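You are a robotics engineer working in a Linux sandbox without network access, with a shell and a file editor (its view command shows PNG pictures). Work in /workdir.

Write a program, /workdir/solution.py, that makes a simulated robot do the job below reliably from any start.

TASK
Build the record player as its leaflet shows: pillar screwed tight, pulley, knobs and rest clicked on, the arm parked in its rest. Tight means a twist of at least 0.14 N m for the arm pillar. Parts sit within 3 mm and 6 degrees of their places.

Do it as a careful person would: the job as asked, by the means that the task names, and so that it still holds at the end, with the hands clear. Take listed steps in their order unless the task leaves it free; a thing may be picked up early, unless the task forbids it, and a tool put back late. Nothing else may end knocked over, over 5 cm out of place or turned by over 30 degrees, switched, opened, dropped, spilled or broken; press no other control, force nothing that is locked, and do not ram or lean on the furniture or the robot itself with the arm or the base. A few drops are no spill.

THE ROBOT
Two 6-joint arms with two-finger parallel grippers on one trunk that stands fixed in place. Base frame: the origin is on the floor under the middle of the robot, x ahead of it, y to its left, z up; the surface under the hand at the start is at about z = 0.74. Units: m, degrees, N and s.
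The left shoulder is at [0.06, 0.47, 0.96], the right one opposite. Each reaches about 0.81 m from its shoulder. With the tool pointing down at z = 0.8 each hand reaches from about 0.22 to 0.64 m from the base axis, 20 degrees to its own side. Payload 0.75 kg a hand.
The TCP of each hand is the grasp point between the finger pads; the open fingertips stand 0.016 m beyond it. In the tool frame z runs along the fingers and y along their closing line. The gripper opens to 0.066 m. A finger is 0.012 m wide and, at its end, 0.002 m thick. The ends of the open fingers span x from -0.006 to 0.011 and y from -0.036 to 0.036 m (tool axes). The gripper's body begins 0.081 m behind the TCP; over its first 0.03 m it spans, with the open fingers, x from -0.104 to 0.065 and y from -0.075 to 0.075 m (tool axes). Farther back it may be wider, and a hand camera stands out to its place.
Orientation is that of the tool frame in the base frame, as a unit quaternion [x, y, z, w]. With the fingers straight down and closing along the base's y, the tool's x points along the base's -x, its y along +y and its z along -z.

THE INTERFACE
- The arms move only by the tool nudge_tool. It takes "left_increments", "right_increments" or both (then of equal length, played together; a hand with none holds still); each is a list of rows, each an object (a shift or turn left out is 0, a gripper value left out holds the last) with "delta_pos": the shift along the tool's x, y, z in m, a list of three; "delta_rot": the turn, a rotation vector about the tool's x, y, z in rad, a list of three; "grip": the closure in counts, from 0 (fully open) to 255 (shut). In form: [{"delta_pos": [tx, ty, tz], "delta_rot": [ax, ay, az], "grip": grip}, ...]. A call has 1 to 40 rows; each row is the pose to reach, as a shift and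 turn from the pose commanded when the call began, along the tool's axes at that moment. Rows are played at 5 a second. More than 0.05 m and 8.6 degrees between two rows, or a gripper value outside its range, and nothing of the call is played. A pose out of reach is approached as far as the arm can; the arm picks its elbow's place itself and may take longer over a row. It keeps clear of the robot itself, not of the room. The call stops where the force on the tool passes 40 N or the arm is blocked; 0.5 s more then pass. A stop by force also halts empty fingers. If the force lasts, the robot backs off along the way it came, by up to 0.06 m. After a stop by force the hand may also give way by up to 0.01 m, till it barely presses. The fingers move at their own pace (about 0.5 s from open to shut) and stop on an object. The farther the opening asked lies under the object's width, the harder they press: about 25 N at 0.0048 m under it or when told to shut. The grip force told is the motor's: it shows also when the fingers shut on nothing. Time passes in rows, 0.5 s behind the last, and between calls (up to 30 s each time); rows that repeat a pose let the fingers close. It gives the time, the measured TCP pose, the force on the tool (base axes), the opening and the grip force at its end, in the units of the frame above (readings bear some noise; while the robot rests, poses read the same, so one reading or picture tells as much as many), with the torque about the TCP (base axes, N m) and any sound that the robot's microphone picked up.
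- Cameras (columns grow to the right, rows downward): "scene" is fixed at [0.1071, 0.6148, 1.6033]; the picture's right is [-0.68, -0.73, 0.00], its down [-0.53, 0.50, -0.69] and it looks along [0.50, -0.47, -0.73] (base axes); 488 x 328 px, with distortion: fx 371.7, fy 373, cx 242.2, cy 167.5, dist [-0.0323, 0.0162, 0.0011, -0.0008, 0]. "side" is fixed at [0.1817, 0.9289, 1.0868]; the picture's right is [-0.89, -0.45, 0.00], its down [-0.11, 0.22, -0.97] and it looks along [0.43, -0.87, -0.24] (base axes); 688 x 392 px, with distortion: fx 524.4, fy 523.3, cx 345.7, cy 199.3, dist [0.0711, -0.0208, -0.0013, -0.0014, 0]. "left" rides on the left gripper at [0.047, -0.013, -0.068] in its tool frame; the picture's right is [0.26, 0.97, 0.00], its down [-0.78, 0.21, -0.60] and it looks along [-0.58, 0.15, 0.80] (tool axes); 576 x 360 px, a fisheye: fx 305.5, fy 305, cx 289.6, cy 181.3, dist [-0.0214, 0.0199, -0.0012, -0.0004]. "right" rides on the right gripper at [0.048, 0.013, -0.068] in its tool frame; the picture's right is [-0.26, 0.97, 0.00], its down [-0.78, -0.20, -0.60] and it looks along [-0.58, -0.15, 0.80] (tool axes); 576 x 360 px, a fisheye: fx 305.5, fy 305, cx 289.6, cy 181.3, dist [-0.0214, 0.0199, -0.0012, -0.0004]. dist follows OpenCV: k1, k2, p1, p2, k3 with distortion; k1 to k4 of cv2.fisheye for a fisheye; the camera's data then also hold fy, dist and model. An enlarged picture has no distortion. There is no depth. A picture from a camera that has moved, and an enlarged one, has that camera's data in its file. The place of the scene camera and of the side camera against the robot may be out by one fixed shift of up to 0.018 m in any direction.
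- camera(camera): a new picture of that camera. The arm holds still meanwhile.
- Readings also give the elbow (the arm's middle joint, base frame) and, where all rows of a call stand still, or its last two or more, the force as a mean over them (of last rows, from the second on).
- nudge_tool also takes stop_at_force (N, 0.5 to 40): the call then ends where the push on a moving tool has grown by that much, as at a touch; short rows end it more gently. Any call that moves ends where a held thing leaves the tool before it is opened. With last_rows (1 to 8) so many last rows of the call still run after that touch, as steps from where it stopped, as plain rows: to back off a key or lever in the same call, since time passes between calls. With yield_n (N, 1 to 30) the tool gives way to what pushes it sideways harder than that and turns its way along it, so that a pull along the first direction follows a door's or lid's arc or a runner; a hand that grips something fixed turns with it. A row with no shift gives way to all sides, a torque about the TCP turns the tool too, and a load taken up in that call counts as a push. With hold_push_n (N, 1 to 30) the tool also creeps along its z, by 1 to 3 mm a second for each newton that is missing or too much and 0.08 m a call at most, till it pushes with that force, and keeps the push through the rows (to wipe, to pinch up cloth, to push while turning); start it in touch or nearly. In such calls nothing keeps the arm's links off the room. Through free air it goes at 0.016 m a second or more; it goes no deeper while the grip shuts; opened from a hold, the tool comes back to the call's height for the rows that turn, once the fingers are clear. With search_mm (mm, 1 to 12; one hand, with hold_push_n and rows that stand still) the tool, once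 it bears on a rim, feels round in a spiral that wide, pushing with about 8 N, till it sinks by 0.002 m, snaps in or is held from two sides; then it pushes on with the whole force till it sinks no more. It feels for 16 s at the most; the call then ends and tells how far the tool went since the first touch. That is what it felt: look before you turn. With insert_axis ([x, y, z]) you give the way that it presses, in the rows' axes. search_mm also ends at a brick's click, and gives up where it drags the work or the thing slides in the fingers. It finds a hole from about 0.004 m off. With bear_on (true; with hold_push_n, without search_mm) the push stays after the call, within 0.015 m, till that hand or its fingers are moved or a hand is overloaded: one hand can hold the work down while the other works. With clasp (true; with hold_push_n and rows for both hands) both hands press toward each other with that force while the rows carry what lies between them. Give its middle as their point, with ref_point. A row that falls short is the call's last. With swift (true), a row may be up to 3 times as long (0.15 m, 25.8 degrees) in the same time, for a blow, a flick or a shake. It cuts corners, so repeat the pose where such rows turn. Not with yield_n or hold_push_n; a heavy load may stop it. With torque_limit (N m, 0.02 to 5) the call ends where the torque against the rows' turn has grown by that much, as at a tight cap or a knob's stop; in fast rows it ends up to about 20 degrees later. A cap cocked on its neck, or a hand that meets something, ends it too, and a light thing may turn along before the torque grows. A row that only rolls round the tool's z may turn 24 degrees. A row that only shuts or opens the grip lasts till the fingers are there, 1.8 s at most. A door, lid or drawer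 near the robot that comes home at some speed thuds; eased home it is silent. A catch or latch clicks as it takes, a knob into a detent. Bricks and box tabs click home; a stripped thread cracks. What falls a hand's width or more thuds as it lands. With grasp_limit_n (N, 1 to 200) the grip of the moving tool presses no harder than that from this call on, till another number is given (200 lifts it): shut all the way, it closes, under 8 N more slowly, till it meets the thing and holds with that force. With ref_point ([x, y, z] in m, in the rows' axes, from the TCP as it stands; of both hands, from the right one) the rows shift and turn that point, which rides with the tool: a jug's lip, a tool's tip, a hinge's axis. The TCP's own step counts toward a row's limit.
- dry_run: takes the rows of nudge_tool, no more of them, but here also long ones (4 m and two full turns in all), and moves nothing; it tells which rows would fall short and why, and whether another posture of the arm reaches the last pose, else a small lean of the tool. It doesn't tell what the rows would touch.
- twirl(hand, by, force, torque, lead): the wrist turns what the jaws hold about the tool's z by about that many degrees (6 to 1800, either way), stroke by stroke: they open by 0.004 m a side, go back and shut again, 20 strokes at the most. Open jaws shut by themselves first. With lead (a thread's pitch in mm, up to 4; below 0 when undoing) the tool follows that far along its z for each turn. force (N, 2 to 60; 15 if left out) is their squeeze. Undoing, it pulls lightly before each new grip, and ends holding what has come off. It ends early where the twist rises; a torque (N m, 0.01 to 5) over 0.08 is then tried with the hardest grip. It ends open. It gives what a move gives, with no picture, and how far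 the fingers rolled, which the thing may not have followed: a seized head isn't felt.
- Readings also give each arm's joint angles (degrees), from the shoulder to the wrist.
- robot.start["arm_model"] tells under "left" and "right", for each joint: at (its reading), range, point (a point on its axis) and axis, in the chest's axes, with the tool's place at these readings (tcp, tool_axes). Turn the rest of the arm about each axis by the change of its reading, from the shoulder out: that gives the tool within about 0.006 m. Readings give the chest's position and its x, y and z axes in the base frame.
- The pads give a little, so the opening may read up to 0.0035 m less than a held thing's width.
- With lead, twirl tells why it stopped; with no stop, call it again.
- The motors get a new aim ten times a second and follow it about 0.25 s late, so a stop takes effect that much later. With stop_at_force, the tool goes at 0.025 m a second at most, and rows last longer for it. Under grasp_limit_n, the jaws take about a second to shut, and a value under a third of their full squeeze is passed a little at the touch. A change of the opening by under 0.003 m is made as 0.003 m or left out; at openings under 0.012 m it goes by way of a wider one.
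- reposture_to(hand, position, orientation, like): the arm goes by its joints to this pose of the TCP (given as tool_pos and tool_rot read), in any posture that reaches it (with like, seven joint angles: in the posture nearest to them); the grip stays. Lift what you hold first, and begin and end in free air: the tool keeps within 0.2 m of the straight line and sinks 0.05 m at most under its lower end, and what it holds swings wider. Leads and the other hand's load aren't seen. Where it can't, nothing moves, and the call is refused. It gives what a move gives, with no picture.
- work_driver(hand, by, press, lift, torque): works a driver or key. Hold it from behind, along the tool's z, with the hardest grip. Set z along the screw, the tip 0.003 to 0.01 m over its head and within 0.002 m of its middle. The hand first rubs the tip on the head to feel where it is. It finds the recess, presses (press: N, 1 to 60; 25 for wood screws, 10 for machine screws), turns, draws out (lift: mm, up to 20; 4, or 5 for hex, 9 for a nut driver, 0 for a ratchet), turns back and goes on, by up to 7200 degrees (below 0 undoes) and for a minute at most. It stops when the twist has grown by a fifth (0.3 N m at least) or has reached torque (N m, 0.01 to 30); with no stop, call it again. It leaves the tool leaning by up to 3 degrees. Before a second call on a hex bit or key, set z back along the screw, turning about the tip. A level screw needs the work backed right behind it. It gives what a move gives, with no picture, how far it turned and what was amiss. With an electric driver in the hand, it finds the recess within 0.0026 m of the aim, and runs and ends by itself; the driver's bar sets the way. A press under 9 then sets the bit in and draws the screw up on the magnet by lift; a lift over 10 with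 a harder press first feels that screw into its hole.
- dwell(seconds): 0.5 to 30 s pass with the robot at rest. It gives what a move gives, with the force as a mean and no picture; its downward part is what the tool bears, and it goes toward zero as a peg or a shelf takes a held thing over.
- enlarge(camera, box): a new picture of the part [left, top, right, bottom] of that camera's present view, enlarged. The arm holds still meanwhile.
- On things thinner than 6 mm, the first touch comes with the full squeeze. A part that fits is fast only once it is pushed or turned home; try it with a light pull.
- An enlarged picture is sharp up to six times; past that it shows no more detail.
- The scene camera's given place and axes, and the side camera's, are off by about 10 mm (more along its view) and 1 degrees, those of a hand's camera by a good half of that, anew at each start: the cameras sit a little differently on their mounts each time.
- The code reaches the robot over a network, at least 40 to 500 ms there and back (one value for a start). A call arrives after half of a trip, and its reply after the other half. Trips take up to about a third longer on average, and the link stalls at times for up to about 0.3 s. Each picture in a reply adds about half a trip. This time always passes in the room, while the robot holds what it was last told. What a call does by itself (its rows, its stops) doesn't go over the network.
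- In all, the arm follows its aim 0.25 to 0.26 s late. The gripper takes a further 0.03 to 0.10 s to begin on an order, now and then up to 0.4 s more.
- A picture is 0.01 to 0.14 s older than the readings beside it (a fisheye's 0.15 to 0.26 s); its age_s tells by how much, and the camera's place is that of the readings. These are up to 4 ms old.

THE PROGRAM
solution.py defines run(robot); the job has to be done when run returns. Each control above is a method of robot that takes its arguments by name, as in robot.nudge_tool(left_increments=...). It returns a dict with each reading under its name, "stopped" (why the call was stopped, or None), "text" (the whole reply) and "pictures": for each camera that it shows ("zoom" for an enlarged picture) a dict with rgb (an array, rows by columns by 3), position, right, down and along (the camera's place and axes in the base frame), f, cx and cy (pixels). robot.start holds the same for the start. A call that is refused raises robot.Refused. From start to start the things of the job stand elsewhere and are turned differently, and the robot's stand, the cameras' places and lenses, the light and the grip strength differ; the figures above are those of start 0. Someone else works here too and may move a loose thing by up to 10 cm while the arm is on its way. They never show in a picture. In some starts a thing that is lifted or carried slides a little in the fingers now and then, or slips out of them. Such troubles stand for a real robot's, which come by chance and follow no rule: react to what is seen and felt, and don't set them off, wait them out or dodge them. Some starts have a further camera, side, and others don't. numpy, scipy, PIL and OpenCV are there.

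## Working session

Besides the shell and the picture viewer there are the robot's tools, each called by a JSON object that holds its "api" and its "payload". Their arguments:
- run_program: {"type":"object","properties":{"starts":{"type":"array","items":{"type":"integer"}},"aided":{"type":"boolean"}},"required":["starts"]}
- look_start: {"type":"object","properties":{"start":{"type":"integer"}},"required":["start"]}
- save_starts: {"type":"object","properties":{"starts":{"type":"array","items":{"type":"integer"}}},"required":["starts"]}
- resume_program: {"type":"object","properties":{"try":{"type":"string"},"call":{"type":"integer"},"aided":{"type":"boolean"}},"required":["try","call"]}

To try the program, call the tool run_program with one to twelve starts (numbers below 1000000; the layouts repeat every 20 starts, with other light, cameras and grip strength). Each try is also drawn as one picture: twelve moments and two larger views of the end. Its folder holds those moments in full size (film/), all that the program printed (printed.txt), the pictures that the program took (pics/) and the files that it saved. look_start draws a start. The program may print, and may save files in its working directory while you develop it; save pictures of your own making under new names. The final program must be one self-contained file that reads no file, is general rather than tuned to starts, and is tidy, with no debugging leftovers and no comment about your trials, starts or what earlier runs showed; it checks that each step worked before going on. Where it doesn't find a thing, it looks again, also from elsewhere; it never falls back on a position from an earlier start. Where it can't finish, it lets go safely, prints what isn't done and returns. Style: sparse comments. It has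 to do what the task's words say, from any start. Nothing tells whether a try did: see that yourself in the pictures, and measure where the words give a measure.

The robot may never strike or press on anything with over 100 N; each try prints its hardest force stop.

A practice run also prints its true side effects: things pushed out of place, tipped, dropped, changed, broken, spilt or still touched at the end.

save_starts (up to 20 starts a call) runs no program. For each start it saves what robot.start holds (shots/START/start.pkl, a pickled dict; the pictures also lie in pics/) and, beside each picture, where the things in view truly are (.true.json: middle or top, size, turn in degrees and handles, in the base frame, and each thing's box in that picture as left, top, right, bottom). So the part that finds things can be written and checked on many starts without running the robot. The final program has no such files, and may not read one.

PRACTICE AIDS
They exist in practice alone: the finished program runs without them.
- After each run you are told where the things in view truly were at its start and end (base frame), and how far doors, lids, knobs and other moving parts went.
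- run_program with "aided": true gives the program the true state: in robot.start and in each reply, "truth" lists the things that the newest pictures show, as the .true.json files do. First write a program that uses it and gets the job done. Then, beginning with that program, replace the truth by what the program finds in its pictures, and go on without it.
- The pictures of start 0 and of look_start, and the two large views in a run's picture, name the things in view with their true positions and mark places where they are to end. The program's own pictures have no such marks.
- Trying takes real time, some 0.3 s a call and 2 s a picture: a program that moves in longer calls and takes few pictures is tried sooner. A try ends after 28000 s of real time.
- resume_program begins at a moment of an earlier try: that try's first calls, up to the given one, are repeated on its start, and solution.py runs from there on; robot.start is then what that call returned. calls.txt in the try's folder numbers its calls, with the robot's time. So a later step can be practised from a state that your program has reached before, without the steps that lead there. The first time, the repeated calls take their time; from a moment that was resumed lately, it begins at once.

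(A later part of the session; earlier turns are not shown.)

{"api": "run_program", "payload": {"starts": [10,18,9,6]}}

```text
start 10: the program ran to its end; ended at 112 s after 52 calls; force stops 0; side effects: player pillar is still touched; picture: runs/018_start10/film.png
truly, at the start (base frame, m): player plinth middle [0.483, 0.015, 0.779], turned -91.0 degrees; idler wheel middle [0.445, 0.408, 0.755], turned 88.0 degrees; turntable platter middle [0.576, 0.322, 0.77], turned 21.0 degrees; tone arm middle [0.599, -0.243, 0.764], turned -68.0 degrees; balance weight middle [0.545, -0.335, 0.762], turned -91.0 degrees; pickup head middle [0.411, -0.214, 0.759], turned -78.0 degrees; motor pulley middle [0.606, 0.085, 0.757], turned 34.0 degrees; arm pillar middle [0.463, -0.333, 0.766], turned 68.0 degrees; arm rest middle [0.368, -0.33, 0.757], turned -71.0 degrees; control knob middle [0.405, 0.351, 0.758], turned 163.0 degrees; control knob middle [0.444, 0.169, 0.758], turned 48.0 degrees; green work board middle [0.518, 0.015, 0.754], turned -91.0 degrees
truly, at the end (base frame, m): player plinth middle [0.483, 0.015, 0.779], turned -91.0 degrees; idler wheel middle [0.445, 0.408, 0.755], turned 88.0 degrees; turntable platter middle [0.576, 0.322, 0.77], turned 21.0 degrees; tone arm middle [0.599, -0.243, 0.764], turned -68.0 degrees; balance weight middle [0.545, -0.335, 0.762], turned -91.0 degrees; pickup head middle [0.411, -0.214, 0.759], turned -78.0 degrees; motor pulley middle [0.606, 0.085, 0.757], turned 34.0 degrees; arm pillar middle [0.511, -0.039, 0.829], turned 91.0 degrees; arm rest middle [0.368, -0.33, 0.757], turned -71.0 degrees; control knob middle [0.405, 0.351, 0.758], turned 163.0 degrees; control knob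 middle [0.444, 0.169, 0.758], turned 48.0 degrees; green work board middle [0.518, 0.015, 0.754], turned -91.0 degrees; record player kit leaflet middle [0.803, 0.27, 0.873], turned -90.0 degrees

start 18: the program ran to its end; ended at 185 s after 89 calls; force stops 0; side effects: player pillar is still touched; picture: runs/018_start18/film.png
truly, at the start (base frame, m): player plinth middle [0.505, -0.055, 0.779], turned -91.0 degrees; idler wheel middle [0.389, 0.418, 0.755], turned -159.0 degrees; turntable platter middle [0.586, 0.252, 0.77], turned -90.0 degrees; tone arm middle [0.508, -0.301, 0.76], turned 166.0 degrees; balance weight middle [0.561, -0.358, 0.762], turned -90.0 degrees; pickup head middle [0.524, -0.463, 0.756], turned -1.0 degrees; motor pulley middle [0.373, -0.077, 0.757], turned 96.0 degrees; arm pillar middle [0.371, 0.055, 0.766], turned -170.0 degrees; arm rest middle [0.561, -0.458, 0.747], turned -96.0 degrees; control knob middle [0.386, 0.187, 0.758], turned 147.0 degrees; control knob middle [0.435, 0.141, 0.758], turned -104.0 degrees; green work board middle [0.531, -0.008, 0.754], turned -90.0 degrees
truly, at the end (base frame, m): player plinth middle [0.503, -0.057, 0.779], turned -93.0 degrees; idler wheel middle [0.389, 0.418, 0.755], turned -159.0 degrees; turntable platter middle [0.586, 0.252, 0.77], turned -90.0 degrees; tone arm middle [0.508, -0.301, 0.76], turned 166.0 degrees; balance weight middle [0.561, -0.358, 0.762], turned -90.0 degrees; pickup head middle [0.524, -0.463, 0.756], turned -1.0 degrees; motor pulley middle [0.373, -0.077, 0.757], turned 96.0 degrees; arm pillar middle [0.556, -0.138, 0.821], turned 164.0 degrees; arm rest middle [0.561, -0.458, 0.747], turned -96.0 degrees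; control knob middle [0.386, 0.187, 0.758], turned 147.0 degrees; control knob middle [0.435, 0.141, 0.758], turned -104.0 degrees; green work board middle [0.531, -0.008, 0.754], turned -90.0 degrees

start 9: the program ran to its end; ended at 292 s after 141 calls; force stops 0; side effects: none; picture: runs/018_start9/film.png
truly, at the start (base frame, m): player plinth middle [0.433, 0.063, 0.778], turned -4.0 degrees; idler wheel middle [0.562, 0.489, 0.755], turned 79.0 degrees; turntable platter middle [0.605, 0.329, 0.77], turned -89.0 degrees; tone arm middle [0.456, -0.296, 0.76], turned 158.0 degrees; balance weight middle [0.588, -0.282, 0.762], turned -89.0 degrees; pickup head middle [0.453, -0.119, 0.759], turned 39.0 degrees; motor pulley middle [0.475, 0.409, 0.757], turned 82.0 degrees; arm pillar middle [0.684, -0.269, 0.766], turned 162.0 degrees; arm rest middle [0.654, -0.17, 0.757], turned 139.0 degrees; control knob middle [0.434, 0.455, 0.758], turned 116.0 degrees; control knob middle [0.486, 0.491, 0.758], turned 73.0 degrees; green work board middle [0.553, 0.068, 0.754], turned -89.0 degrees
truly, at the end (base frame, m): player plinth middle [0.432, 0.064, 0.777], turned -3.0 degrees; idler wheel middle [0.562, 0.489, 0.755], turned 79.0 degrees; turntable platter middle [0.605, 0.328, 0.77], turned -89.0 degrees; tone arm middle [0.456, -0.296, 0.76], turned 158.0 degrees; balance weight middle [0.588, -0.282, 0.762], turned -89.0 degrees; pickup head middle [0.453, -0.119, 0.759], turned 39.0 degrees; motor pulley middle [0.475, 0.409, 0.757], turned 82.0 degrees; arm pillar middle [0.514, 0.114, 0.809], turned 1.0 degrees; arm rest middle [0.654, -0.17, 0.757], turned 139.0 degrees; control knob middle [0.434, 0.455, 0.758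], turned 116.0 degrees; control knob middle [0.486, 0.491, 0.758], turned 73.0 degrees; green work board middle [0.553, 0.068, 0.754], turned -89.0 degrees

start 6: the program ran to its end; ended at 104 s after 45 calls; force stops 0; side effects: player pillar is still touched; picture: runs/018_start6/film.png
truly, at the start (base frame, m): player plinth middle [0.411, 0.149, 0.777], turned -4.0 degrees; idler wheel middle [0.43, 0.543, 0.755], turned -5.0 degrees; turntable platter middle [0.59, 0.4, 0.77], turned -90.0 degrees; tone arm middle [0.693, 0.12, 0.756], turned 53.0 degrees; balance weight middle [0.565, -0.21, 0.762], turned -90.0 degrees; pickup head middle [0.476, -0.273, 0.759], turned 71.0 degrees; motor pulley middle [0.46, 0.438, 0.757], turned -145.0 degrees; arm pillar middle [0.59, -0.025, 0.766], turned 67.0 degrees; arm rest middle [0.631, -0.242, 0.757], turned -142.0 degrees; control knob middle [0.59, 0.565, 0.758], turned -125.0 degrees; control knob middle [0.36, 0.35, 0.751], turned 85.0 degrees; green work board middle [0.535, 0.14, 0.754], turned -90.0 degrees
truly, at the end (base frame, m): player plinth middle [0.411, 0.149, 0.777], turned -4.0 degrees; idler wheel middle [0.43, 0.543, 0.755], turned -5.0 degrees; turntable platter middle [0.59, 0.4, 0.77], turned -90.0 degrees; tone arm middle [0.693, 0.12, 0.756], turned 53.0 degrees; balance weight middle [0.565, -0.21, 0.762], turned -90.0 degrees; pickup head middle [0.476, -0.273, 0.759], turned 71.0 degrees; motor pulley middle [0.46, 0.438, 0.757], turned -145.0 degrees; arm pillar middle [0.589, -0.024, 0.767], turned 65.0 degrees; arm rest middle [0.631, -0.242, 0.757], turned -140.0 degrees; control knob middle [0.59, 0.565, 0.758], turned -125.0 degrees; control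 knob middle [0.36, 0.35, 0.751], turned 85.0 degrees; green work board middle [0.535, 0.14, 0.754], turned -90.0 degrees
```

```bash
cd /workdir; ls; ls src dev; wc -l src/*; for s in 10 18 9 6; do echo ==== $s; tail -n 25 runs/018_start$s/log.txt | cut -c1-260; done
```

```text
dev
mont.py
pics
runs
shots
solution.py
src
start0
tab.py
dev:
__pycache__
b1.pkl
b1.py
b2.py
base0.py
c1.py
c2.py
dv.py
exp.py
f1.py
f2.pkl
f2.py
f3.py
kcal.py
lab.py
m1.py
m2.py
m3.pkl
m3.py
m4.pkl
m4.py
m5.py
m6.pkl
m6.py
p1.py
plm.py
plpar.pkl
plpar2.pkl
pm.py
pm_arm.pkl
pm_arm2.pkl
pm_head.pkl
pm_idler.pkl
pm_knob.pkl
pm_pillar.pkl
pm_platter.pkl
pm_pulley.pkl
pm_rest.pkl
pm_weight.pkl
s1.py
s2.py
s3.py
s4.py
s5.py
s6.py
s7.py
s8.py
t1.py
top.py
tx.py

src:
a_geom.py
b_vision.py
c_shapes.py
d_arm.py
e_room.py
f_calib.py
g_parts.py
h_bench.py
j_hands.py
k_fit.py
   81 src/a_geom.py
  270 src/b_vision.py
  174 src/c_shapes.py
  235 src/d_arm.py
   91 src/e_room.py
   60 src/f_calib.py
   58 src/g_parts.py
  125 src/h_bench.py
  140 src/j_hands.py
  177 src/k_fit.py
 1411 total
==== 10
     feed 7.3 side 0.2 F 2.3 37
     feed 5.4 side 0.1 F 0.8 38
     feed 2.7 side 2.2 F 1.2 39
     feed 1.3 side 1.2 F 0.2 40
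     feed -0.2 side 0.3 F -0.2 41
at grasp True [0.  0.3 0.1] [-0.  -0.2 -0. ]
held met 0.72 [-0.6  0.1 -0.6] [1.7 0.3 0. ] mid [ 1.7 -0.5 18. ] w 0.0208 3
== CK picked call 45 t 103 cpu 12
held met 0.73 [ 0.  -0.2 -0.1] [0.  0.2 0. ] mid [ 1.5 -0.5 18.2] w 0.0208 4
plinth met 0.70 [ 1.2 -0.6  0.9] [-0.2  0.  -0.1] [5]
aim met 0.39 [ 0.9  2.1 -7.9] [-2.1  0.9 -7.8] [-0.  0.  0.] [6, 7]
Traceback (most recent call last):
  File "<string>", line 40, in guarded
  File "solution.py", line 5, in f
    for part,seat in STEPS[5:]: j.fit(j.find(part),seat)
                                ~~~~~^^^^^^^^^^^^^^^^^^^
  File "/workdir/src/k_fit.py", line 162, in fit
    self.mount(move.arm, inv(self.host(part)) @ move.end)
    ~~~~~~~~~~^^^^^^^^^^^^^^^^^^^^^^^^^^^^^^^^^^^^^^^^^^^
  File "/workdir/src/k_fit.py", line 168, in mount
    host = self.aim(arm, seat)
  File "/workdir/src/k_fit.py", line 44, in aim
    raise Trouble(f"the place for the {part.name} does not show")
<run_path>.Trouble: the place for the pillar does not show

==== 18
     feed 8.5 side 0.4 F 3.9 78
     feed 8.4 side 0.6 F 7.5 79
  fed left 16.1 side [ 0.2 -0.8 -0. ] ang 0.1 F [ 0.3 -0.4  7.5] T [-0.18  0.21  0.01] w 0.021  79
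  stirred left 16.3 side [ 0.3  1.  -0. ] ang 0.2 F [-0.7 -0.3  3.6] T [ 0.    0.02 -0.02] w 0.021  80
  stirred left 16.0 side [ 1.6 -1.3 -0. ] ang 0.2 F [ 0.2 -0.1  5.9] T [-0.03  0.05  0.  ] w 0.021  81
     feed 9.7 side 1.3 F 0.2 83
     feed 8.6 side 0.7 F 0.1 84
     feed 8.5 side 0.7 F 1.9 85
     feed 8.4 side 0.8 F 8.3 86
  fed left 16.1 side [ 0.2  0.5 -0. ] ang 0.2 F [2.3 2.3 8.3] T [-0.11  0.14  0.  ] w 0.021  86
  stirred left 16.0 side [ 0.7  1.4 -0. ] ang 0.2 F [-1.1 -0.9  3.8] T [ 0.01 -0.08  0.  ] w 0.021  87
  stirred left 10.1 side [ 3.2  2.8 -0. ] ang 0.9 F [-1.8 -2.5  2.3] T [-0.16 -0.1  -0.05] w 0.021  88
ion.py", line 5, in f
    for part,seat in STEPS[5:]: j.fit(j.find(part),seat)
                                ~~~~~^^^^^^^^^^^^^^^^^^^
  File "/workdir/src/k_fit.py", line 162, in fit
    self.mount(move.arm, inv(self.host(part)) @ move.end)
    ~~~~~~~~~~^^^^^^^^^^^^^^^^^^^^^^^^^^^^^^^^^^^^^^^^^^^
  File "/workdir/src/k_fit.py", line 170, in mount
    self.enter(arm, home, way, part.depth, 1.5 * MM if part is PILLAR else 3 * MM)
    ~~~~~~~~~~^^^^^^^^^^^^^^^^^^^^^^^^^^^^^^^^^^^^^^^^^^^^^^^^^^^^^^^^^^^^^^^^^^^^
  File "/workdir/src/k_fit.py", line 73, in enter
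    raise Trouble(f"the {arm.load.part.name} does not go onto its place")
<run_path>.Trouble: the pillar does not go onto its place

==== 9
     feed -2.0 side 1.1 F -1.3 106
  twist 310 None by 56.3 z [ 2.3 -0.4 11.8] T [0.3  0.06 0.04] F [ 0.3 -1.7  0.3] w 0.0205  109
     feed 4.0 side 0.8 F 1.2 114
     feed -0.9 side 1.5 F 0.1 115
  twist 310 None by 56.5 z [ 0.7 -0.6 10.9] T [ 0.07 -0.07  0.06] F [-1.7  0.1 -1. ] w 0.0208  118
     feed 4.7 side 0.3 F 1.4 123
     feed 0.2 side 0.7 F 1.2 124
  twist 310 stopped in row 24 (left hand): the torque grew by the amount asked; the commanded pose is now the measured one by 177.3 z [ 1.6  1.3 10.2] T [-0.01 -0.01 -0.23] F [ 1.6 -1.4  2.5] w 0.0192  127
== CK tight call 127 t 262 cpu 13
locate pillar met 0.77 [ 1.   1.9 -7.6] [ 0.3 -1.1 -0. ] [13, 14]
plinth met 0.70 [-0.6  0.8  0.8] [0.  0.1 0.4] [15]
SEAT pillar [80.2 55.   1.2] [-0.1  0.   1.2] 0.8 deg
== CK done call 136 t 275 cpu 14
locate arm rest met 0.78 [12.3  0.8 47.6] [-108.9  -97.8   40. ] [16, 17]
Traceback (most recent call last):
  File "<string>", line 40, in guarded
  File "solution.py", line 5, in f
    for part,seat in STEPS[5:]: j.fit(j.find(part),seat)
                                ~~~~~^^^^^^^^^^^^^^^^^^^
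  File "/workdir/src/k_fit.py", line 149, in fit
    move = self.plan(thing, self.host(part) @ seat)
  File "/workdir/src/h_bench.py", line 121, in plan
    raise Trouble(f"no way to take the {part.name}")
<run_path>.Trouble: no way to take the arm rest

==== 6
== CK cal call 28 t 72 cpu 10
locate pillar met 0.80 [12.3  5.4  0.9] [-0.3 -0.5 -0. ] [0, 1]
plan pillar right stage [0.295 0.    0.74 ] z0 cost 0.5 0.6 1.5 w22 tilt 38 38
pregrasp met 0.77 [ 0.9 -1.1 -1. ] [0.3 0.6 0. ] 2
     feed 29.8 side 1.9 F 2.1 36
     feed 18.2 side 3.2 F 4.4 37
     feed 11.3 side 1.3 F 4.4 38
     feed 8.9 side 0.2 F 3.9 39
     feed 6.7 side 1.8 F 4.4 40
     feed 4.5 side 1.4 F 4.5 41
     feed 2.7 side 1.7 F 5.3 42
     feed -0.0 side 0.7 F 4.6 43
at grasp True [ 0.8  0.7 -0.1] [-0.1 -1.7 -0. ]
Traceback (most recent call last):
  File "<string>", line 40, in guarded
  File "solution.py", line 5, in f
    for part,seat in STEPS[5:]: j.fit(j.find(part),seat)
                                ~~~~~^^^^^^^^^^^^^^^^^^^
  File "/workdir/src/k_fit.py", line 153, in fit
    self.pick(thing, move)
    ~~~~~~~~~^^^^^^^^^^^^^
  File "/workdir/src/j_hands.py", line 92, in pick
    raise Trouble(f"the grasp missed the {part.name}")
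<run_path>.Trouble: the grasp missed the pillar
```

```bash
cd /workdir; cat src/a_geom.py src/b_vision.py
```

```text
import collections
import copy
import itertools

import cv2
import numpy as np
from scipy.optimize import least_squares
from scipy.spatial import ConvexHull
from scipy.spatial.transform import Rotation

MM = 0.001
EX, EY, EZ = np.eye(3)
inv = np.linalg.inv
norm = np.linalg.norm


def unit(v):
    v = np.asarray(v, float)
    return v / (norm(v, axis=-1, keepdims=True) + 1e-12)


def rot(vec):
    return cv2.Rodrigues(np.asarray(vec, float))[0]


def rotvec(R):
    return Rotation.from_matrix(R).as_rotvec()


def turn(axis, degrees):
    return rot(np.asarray(axis, float) * np.radians(degrees))


def frame(R=None, p=(0, 0, 0)):
    M = np.eye(4)
    if R is not None:
        M[:3, :3] = R
    M[:3, 3] = p
    return M


def apply(M, points):
    return np.asarray(points) @ M[:3, :3].T + M[:3, 3]


def shifted(M, d):
    return frame(M[:3, :3], M[:3, 3] + d)


def angle(a, b):
    return np.degrees(np.arccos(np.clip(unit(a) @ unit(b), -1, 1)))


def heading(v):
    return np.degrees(np.arctan2(v[1], v[0]))


def wrap(degrees):
    return (degrees + 180) % 360 - 180


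def swing(a, b):
    """The shortest rotation that takes direction a to direction b."""
    return rot(unit(np.cross(a, b)) * np.radians(angle(a, b)))


def apart(A, B):
    """Distance in m and angle in degrees between two poses."""
    c = (np.trace(A[:3, :3].T @ B[:3, :3]) - 1) / 2
    return norm(A[:3, 3] - B[:3, 3]), np.degrees(np.arccos(np.clip(c, -1, 1)))


def step(M, x):
    """Pose M shifted by x[:3] and turned by x[3:], both along its own axes."""
    return M @ frame(rot(x[3:6]), x[:3])


def offset(A, B):
    """Pose B as a shift and turn from pose A, along A's axes."""
    D = inv(A) @ B
    return np.r_[D[:3, 3], rotvec(D[:3, :3])]
class View:
    """A picture with its lens and the camera's pose."""

    def __init__(self, picture, pose=None):
        self.rgb = np.asarray(picture["rgb"])
        self.focal = np.array([picture["f"], picture.get("fy", picture["f"])], float)
        self.centre = np.array([picture["cx"], picture["cy"]], float)
        self.model = picture.get("model")
        self.dist = np.array(picture.get("dist", [0] * 5), float)
        u, _, v = np.linalg.svd(np.array([picture[k] for k in ("right", "down", "along")], float).T)
        self.told = frame(u @ v, picture["position"])
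        self.pose = self.told if pose is None else pose
        self.blockers = []
        self._tones = {}

    def pixel(self, X):
        xy = X[..., :2]
        k = self.dist
        if self.model == "fisheye":
            r = norm(xy, axis=-1, keepdims=True) + 1e-12
            t = np.arctan2(r, X[..., 2:])
            xy = xy / r * t * np.polyval([k[3], k[2], k[1], k[0], 1], t * t)
        else:
            xy = xy / np.maximum(X[..., 2:], 1e-4)
            if self.model:
                r2 = np.minimum((xy * xy).sum(-1, keepdims=True), 2)
                xy = xy * (1 + r2 * (k[0] + r2 * k[1]))
        return xy * self.focal + self.centre

    def project(self, points):
        return self.pixel((np.asarray(points) - self.pose[:3, 3]) @ self.pose[:3, :3])

    def inside(self, uv, margin=2):
        h, w = self.rgb.shape[:2]
        return (uv[..., 0] > margin) & (uv[..., 0] < w - 1 - margin) & (uv[..., 1] > margin) & (uv[..., 1] < h - 1 - margin)

    def tones(self, blur):
        if blur not in self._tones:
            self._tones[blur] = cv2.GaussianBlur(np.log(self.rgb.astype(np.float32) + 30), (0, 0), blur)
        return self._tones[blur]

    def grain(self, blur):
        """The direction of the edges near each pixel, as a vector at twice their angle."""
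        if ("grain", blur) not in self._tones:
            gy, gx = np.gradient(self.tones(1.0), axis=(0, 1))
            xx, yy, xy = (gx * gx).sum(2), (gy * gy).sum(2), (gx * gy).sum(2)
            field = np.dstack([xx - yy, 2 * xy]) / (xx + yy + 0.04 ** 2)[..., None]
            self._tones["grain", blur] = cv2.GaussianBlur(field, (0, 0), blur) * np.hypot(1, blur / 1.6)
        return self._tones["grain", blur]


def sample(image, uv, border=cv2.BORDER_REPLICATE):
    flat = uv.reshape(len(uv), -1, 2).astype(np.float32)
    out = cv2.remap(image, flat[..., 0], flat[..., 1], cv2.INTER_LINEAR, borderMode=border)
    return out.reshape(uv.shape[:-1] + image.shape[2:])


class Solid:
    """A convex body."""

    def __init__(self, corners, paint=None):
        hull = ConvexHull(corners)
        self.corners = np.asarray(corners)[hull.vertices]
        self.planes = hull.equations[np.unique(np.round(hull.equations, 5), axis=0, return_index=True)[1]]
        self.paint = paint

    def hides(self, eye, points, grow=-0.12 * MM):
        n, d = self.planes[:, :3], self.planes[:, 3] - grow
        start, slope = n @ eye + d, (points - eye) @ n.T
        t = -start / np.where(np.abs(slope) < 1e-12, 1e-12, slope)
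        enter = np.where(slope < 0, t, 0).max(1)
        return np.maximum(enter, 0) < np.where(slope >= 0, t, 1).min(1).clip(max=1)

    def gap(self, points):
        return (points @ self.planes[:, :3].T + self.planes[:, 3]).max(-1)


class Shape:
    """A rigid thing as convex solids and the edges that show on it; built in mm."""

    def __init__(self, pitch=1.5):
        self.pitch = pitch
        self.solids, self.limbs = [], []
        self.points, self.tangents = np.zeros((0, 3)), np.zeros((0, 3))
        self.facing = np.zeros((0, 3))

    def _edge(self, points, tangents, at, facing=(0, 0, 0)):
        at = np.eye(4) if at is None else at
        self.points = np.vstack([self.points, apply(at, points) * MM])
        self.tangents = np.vstack([self.tangents, tangents @ at[:3, :3].T])
        self.facing = np.vstack([self.facing, np.broadcast_to(facing, points.shape) @ at[:3, :3].T])

    def line(self, a, b, at=None, pitch=None, facing=(0, 0, 0)):
        a, b = np.array(a, float), np.array(b, float)
        n = max(2, int(norm(b - a) / (pitch or self.pitch) + 0.37))
        t = (np.arange(n)[:, None] + 0.5) / n
        self._edge(a + t * (b - a), np.tile(unit(b - a), (n, 1)), at, facing)

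    def outline(self, corners, at=None, pitch=None):
        for a, b in zip(corners, np.roll(corners, 1, 0)):
            self.line(a, b, at, pitch)

    def ring(self, r, z, at=None, facing=0, pitch=None):
        n = max(14, int(2 * np.pi * r / (pitch or self.pitch)))
        a = (np.arange(n) + 0.5) * 2 * np.pi / n
        c, s = np.cos(a), np.sin(a)
        self._edge(np.c_[r * c, r * s, z + 0 * a], np.c_[-s, c, 0 * a], at, (0, 0, facing))

    def lathe(self, profile, paint, at=None, rings=None, pitch=None):
        """A convex body of revolution through the (radius, height) points."""
        at = np.eye(4) if at is None else at
        a = np.arange(24) * np.pi / 12
        self.solids.append(Solid(apply(at, np.vstack([np.c_[r * np.cos(a), r * np.sin(a), z + 0 * a] for r, z in profile])) * MM, paint))
        for i in range(len(profile)) if rings is None else rings:
            self.ring(*profile[i], at, pitch=pitch)
        for (r0, z0), (r1, z1) in zip(profile, profile[1:]):
            n = int(abs(z1 - z0) / (pitch or self.pitch) + 0.37)
            if n > 1:
                t = (np.arange(n) + 0.5) / n
                self.limbs.append((frame(at[:3, :3], at[:3, 3] * MM), (r0 + t * (r1 - r0)) * MM, (z0 + t * (z1 - z0)) * MM))

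    def block(self, x, y, z, paint, at=None, edges=True, pitch=None):
        corners = np.array(list(itertools.product(x, y, z)), float)
        self.solids.append(Solid(apply(np.eye(4) if at is None else at, corners) * MM, paint))
        for i, j in itertools.combinations(range(8), 2):
            if edges and i ^ j in (1, 2, 4):
                self.line(corners[i], corners[j], at, pitch)

    def add(self, other, pose):
        """Join another shape, placed at a pose in m."""
        R = pose[:3, :3]
        self.points = np.vstack([self.points, apply(pose, other.points)])
        self.tangents = np.vstack([self.tangents, other.tangents @ R.T])
        self.facing = np.vstack([self.facing, other.facing @ R.T])
        self.solids += [Solid(apply(pose, s.corners), s.paint) for s in other.solids]
        self.limbs += [(pose @ at, r, z) for at, r, z in other.limbs]
        return self

    def around(self, point, radius):
        """The same thing with only its edges near a point."""
        s, keep = copy.copy(self), norm(self.points - point, axis=1) < radius
        s.points, s.tangents, s.facing = self.points[keep], self.tangents[keep], self.facing[keep]
        s.limbs = [(at, r[k], z[k]) for at, r, z in self.limbs for k in [norm(apply(at, np.outer(z, EZ)) - point, axis=1) < radius]]
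        return s

    @property
    def corners(self):
        return np.vstack([s.corners for s in self.solids])

    def edges(self, eye):
        """Edge samples and their tangents for an eye at this place, and which of them face it."""
        points, tangents = [self.points], [self.tangents]
        for at, r, z in self.limbs:
            e = (eye - at[:3, 3]) @ at[:3, :3]
            half = np.arccos(np.clip(r / (np.hypot(e[0], e[1]) + 1e-9), 0, 1))
            for a in (np.arctan2(e[1], e[0]) + half, np.arctan2(e[1], e[0]) - half):
                points.append(apply(at, np.c_[r * np.cos(a), r * np.sin(a), z]))
                tangents.append(np.where(half[:, None] > 0, at[:3, 2], 0))
        points = np.vstack(points)
        front = np.ones(len(points), bool)
        front[:len(self.points)] = ((eye - self.points) * self.facing).sum(1) >= 0
        return points, np.vstack(tangents), front


def visible_edges(view, shape, pose):
    """Indices, places, pixels and picture normals of the edge samples that show in a view."""
    to_camera = inv(view.pose) @ pose
    eye = inv(to_camera)[:3, 3]
    points, tangents, front = shape.edges(eye)
    X = apply(to_camera, points)
    uv = view.pixel(X)
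    keep = np.flatnonzero(front & view.inside(uv, 3) & (X[:, 2] > 0.01) & (norm(np.cross(unit(points - eye), tangents), axis=1) > 0.15))
    for solid in shape.solids:
        keep = keep[~solid.hides(eye, points[keep])]
    for solid, place, grow in view.blockers:
        to_solid = inv(place) @ pose
        keep = keep[~solid.hides(apply(to_solid, eye), apply(to_solid, points[keep]), grow)]
    along = unit(view.pixel(apply(to_camera, points[keep] + 1e-5 * tangents[keep])) - uv[keep])
    return keep, points[keep], uv[keep], np.c_[-along[:, 1], along[:, 0]]


def find_edges(view, uv, normals, reach, first=False):
    """For each sample, the offset along its normal to the likeliest (or first) picture edge, and that edge's strength."""
    stride = max(0.5, reach / 12)
    offsets = np.arange(-reach * 1.6, reach * 1.6 + 1e-6, stride)
    image = view.tones(0.8 if reach < 9 else 1.6 if reach < 20 else 3.0)
    sideways = np.c_[normals[:, 1], -normals[:, 0]][:, None] * max(1.5, reach / 6)
    spots = uv[:, None] + offsets[None, :, None] * normals[:, None]
    slope = np.gradient(sum(sample(image, spots + k * sideways) for k in (-1, 0, 1)) / 3, axis=1)
    strength = norm(slope, axis=2) / stride * (1 if reach < 9 else 1.5 if reach < 20 else 2.4)
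    a, b, c = strength[:, :-2], strength[:, 1:-1], strength[:, 2:]
    merit = ((b >= a) & (b > c)) * b ** 2 / (b ** 2 + 0.05 ** 2)
    merit *= np.exp(-5 * (np.cumsum(merit ** 2, axis=1) - merit ** 2) if first else -(offsets[1:-1] / reach) ** 2)
    rows, best = np.arange(len(uv)), merit.argmax(1)
    a, b, c = a[rows, best], b[rows, best], c[rows, best]
    fine = np.clip(0.5 * (a - c) / np.minimum(a - 2 * b + c, -1e-9), -0.5, 0.5)
    return offsets[1:-1][best] + fine * stride, (merit.max(1) > 0) * b ** 2 / (b ** 2 + 0.035 ** 2)


def edge_jacobian(view, pose, points, uv, normals):
    to_camera = inv(view.pose) @ pose
    X = apply(to_camera, points)
    shift = np.stack([((view.pixel(X + 1e-6 * axis) - uv) * normals).sum(1) / 1e-6 for axis in to_camera[:3, :3].T], 1)
    return np.c_[shift, np.cross(points, shift)]


def scan(view, shape, pose, shifts, blur):
    """How well the shape's edges lie on the picture's, for each of many shifts of its pose."""
    _, points, _, n = visible_edges(view, shape, pose)
    if len(points) < 8:
        return np.zeros(len(shifts))
    every = max(1, len(points) // 90)
    points, n = points[::every], n[::every]
    found = sample(view.grain(blur), view.project(apply(pose, points)[None] + shifts[:, None]), cv2.BORDER_CONSTANT)
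    return (found * np.c_[n[:, 0] ** 2 - n[:, 1] ** 2, 2 * n[:, 0] * n[:, 1]]).sum(2).mean(1)


def grid(reach, pitch, axes=(EX, EY)):
    ticks = np.arange(-round(reach / pitch), round(reach / pitch) + 1) * pitch
    return np.array(list(itertools.product(ticks, repeat=len(axes)))) @ np.array(axes)


def refine(views, shape, pose, reaches=(9, 6, 4, 3, 2), doubt=(0.05, 20), first=False, anchor=None):
    """Fit a shape's edges to the pictures', straying from the anchor by about doubt (m, degrees). Gives the pose and the share of edges met."""
    prior = np.diag(np.r_[np.broadcast_to(doubt[0], 3), np.radians(np.broadcast_to(doubt[1], 3))] ** -2.0)
    anchor = pose if anchor is None else anchor
    for reach in reaches:
        found = []
        for view in views:
            _, points, uv, normals = visible_edges(view, shape, pose)
            if len(points):
                grain = 0.1 * MM * view.focal[0] / norm(apply(pose, points) - view.pose[:3, 3], axis=1)
                worth = min(1, 40 / len(points)) / (grain ** 2 + (0.25 * reach) ** 2)
                found.append((*find_edges(view, uv, normals, reach, first), worth, edge_jacobian(view, pose, points, uv, normals)))
        if not found:
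            return pose, 0.0
        offsets, strength, worth, J = (np.concatenate(x) for x in zip(*found))
        x, pull = np.zeros(6), prior @ offset(pose, anchor)
        for _ in range(5):
            weights = strength * worth / (1 + ((offsets - J @ x) / (0.35 * reach)) ** 2) ** 2
            x = np.linalg.solve(J.T @ (J * weights[:, None]) + prior, J.T @ (weights * offsets) + pull)
        pose = step(pose, x)
    return pose, float(np.mean(strength * np.exp(-((offsets - J @ x) / max(1, reach / 2)) ** 2 / 2)))


def search(view, shape, pose, doubt):
    """The pose shifted across the line of sight to where the shape shows best."""
    ray = pose[:3, 3] - view.pose[:3, 3]
    across = swing(view.pose[:3, 2], ray) @ view.pose[:3, :2]
    pixel = norm(ray) / view.focal[0]
    blur = 3 if doubt / pixel < 70 else 6
    shifts = grid(doubt, blur * pixel, across.T)
    score = scan(view, shape, pose, shifts, blur) * (1 - 0.15 * (norm(shifts, axis=1) / doubt) ** 2)
    return shifted(pose, shifts[score.argmax()])


def crossing(views, points, fallback, doubt):
    """The point nearest the lines of sight to these points, kept within about a doubt of the fallback."""
    across = [np.eye(3) - np.outer(ray, ray) for ray in (unit(p - view.pose[:3, 3]) for view, p in zip(views, points))]
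    weight = (0.3 * MM / doubt) ** 2
    return np.linalg.solve(sum(across) + weight * np.eye(3), sum(Q @ p for Q, p in zip(across, points)) + weight * fallback)


def track(views, shape, pose, point, doubt, degrees):
    """Find a shape again in close pictures, within a doubt of where a point of it is expected. Gives the pose and the share of edges met."""
    fits = [refine([view], shape, search(view, shape, pose, doubt), (10, 8, 6), (0.002, degrees))[0] for view in views]
    expected = apply(pose, point)
    pose = shifted(pose, crossing(views, [apply(fit, point) for fit in fits], expected, doubt / 3) - expected)
    pose = refine(views, shape, pose, (14, 10, 8, 6, 5), (doubt / 3, degrees))[0]
    return pose, float(np.mean([refine([view], shape, pose, (5, 4), (0.3 * MM, 0.2))[1] for view in views]))
```

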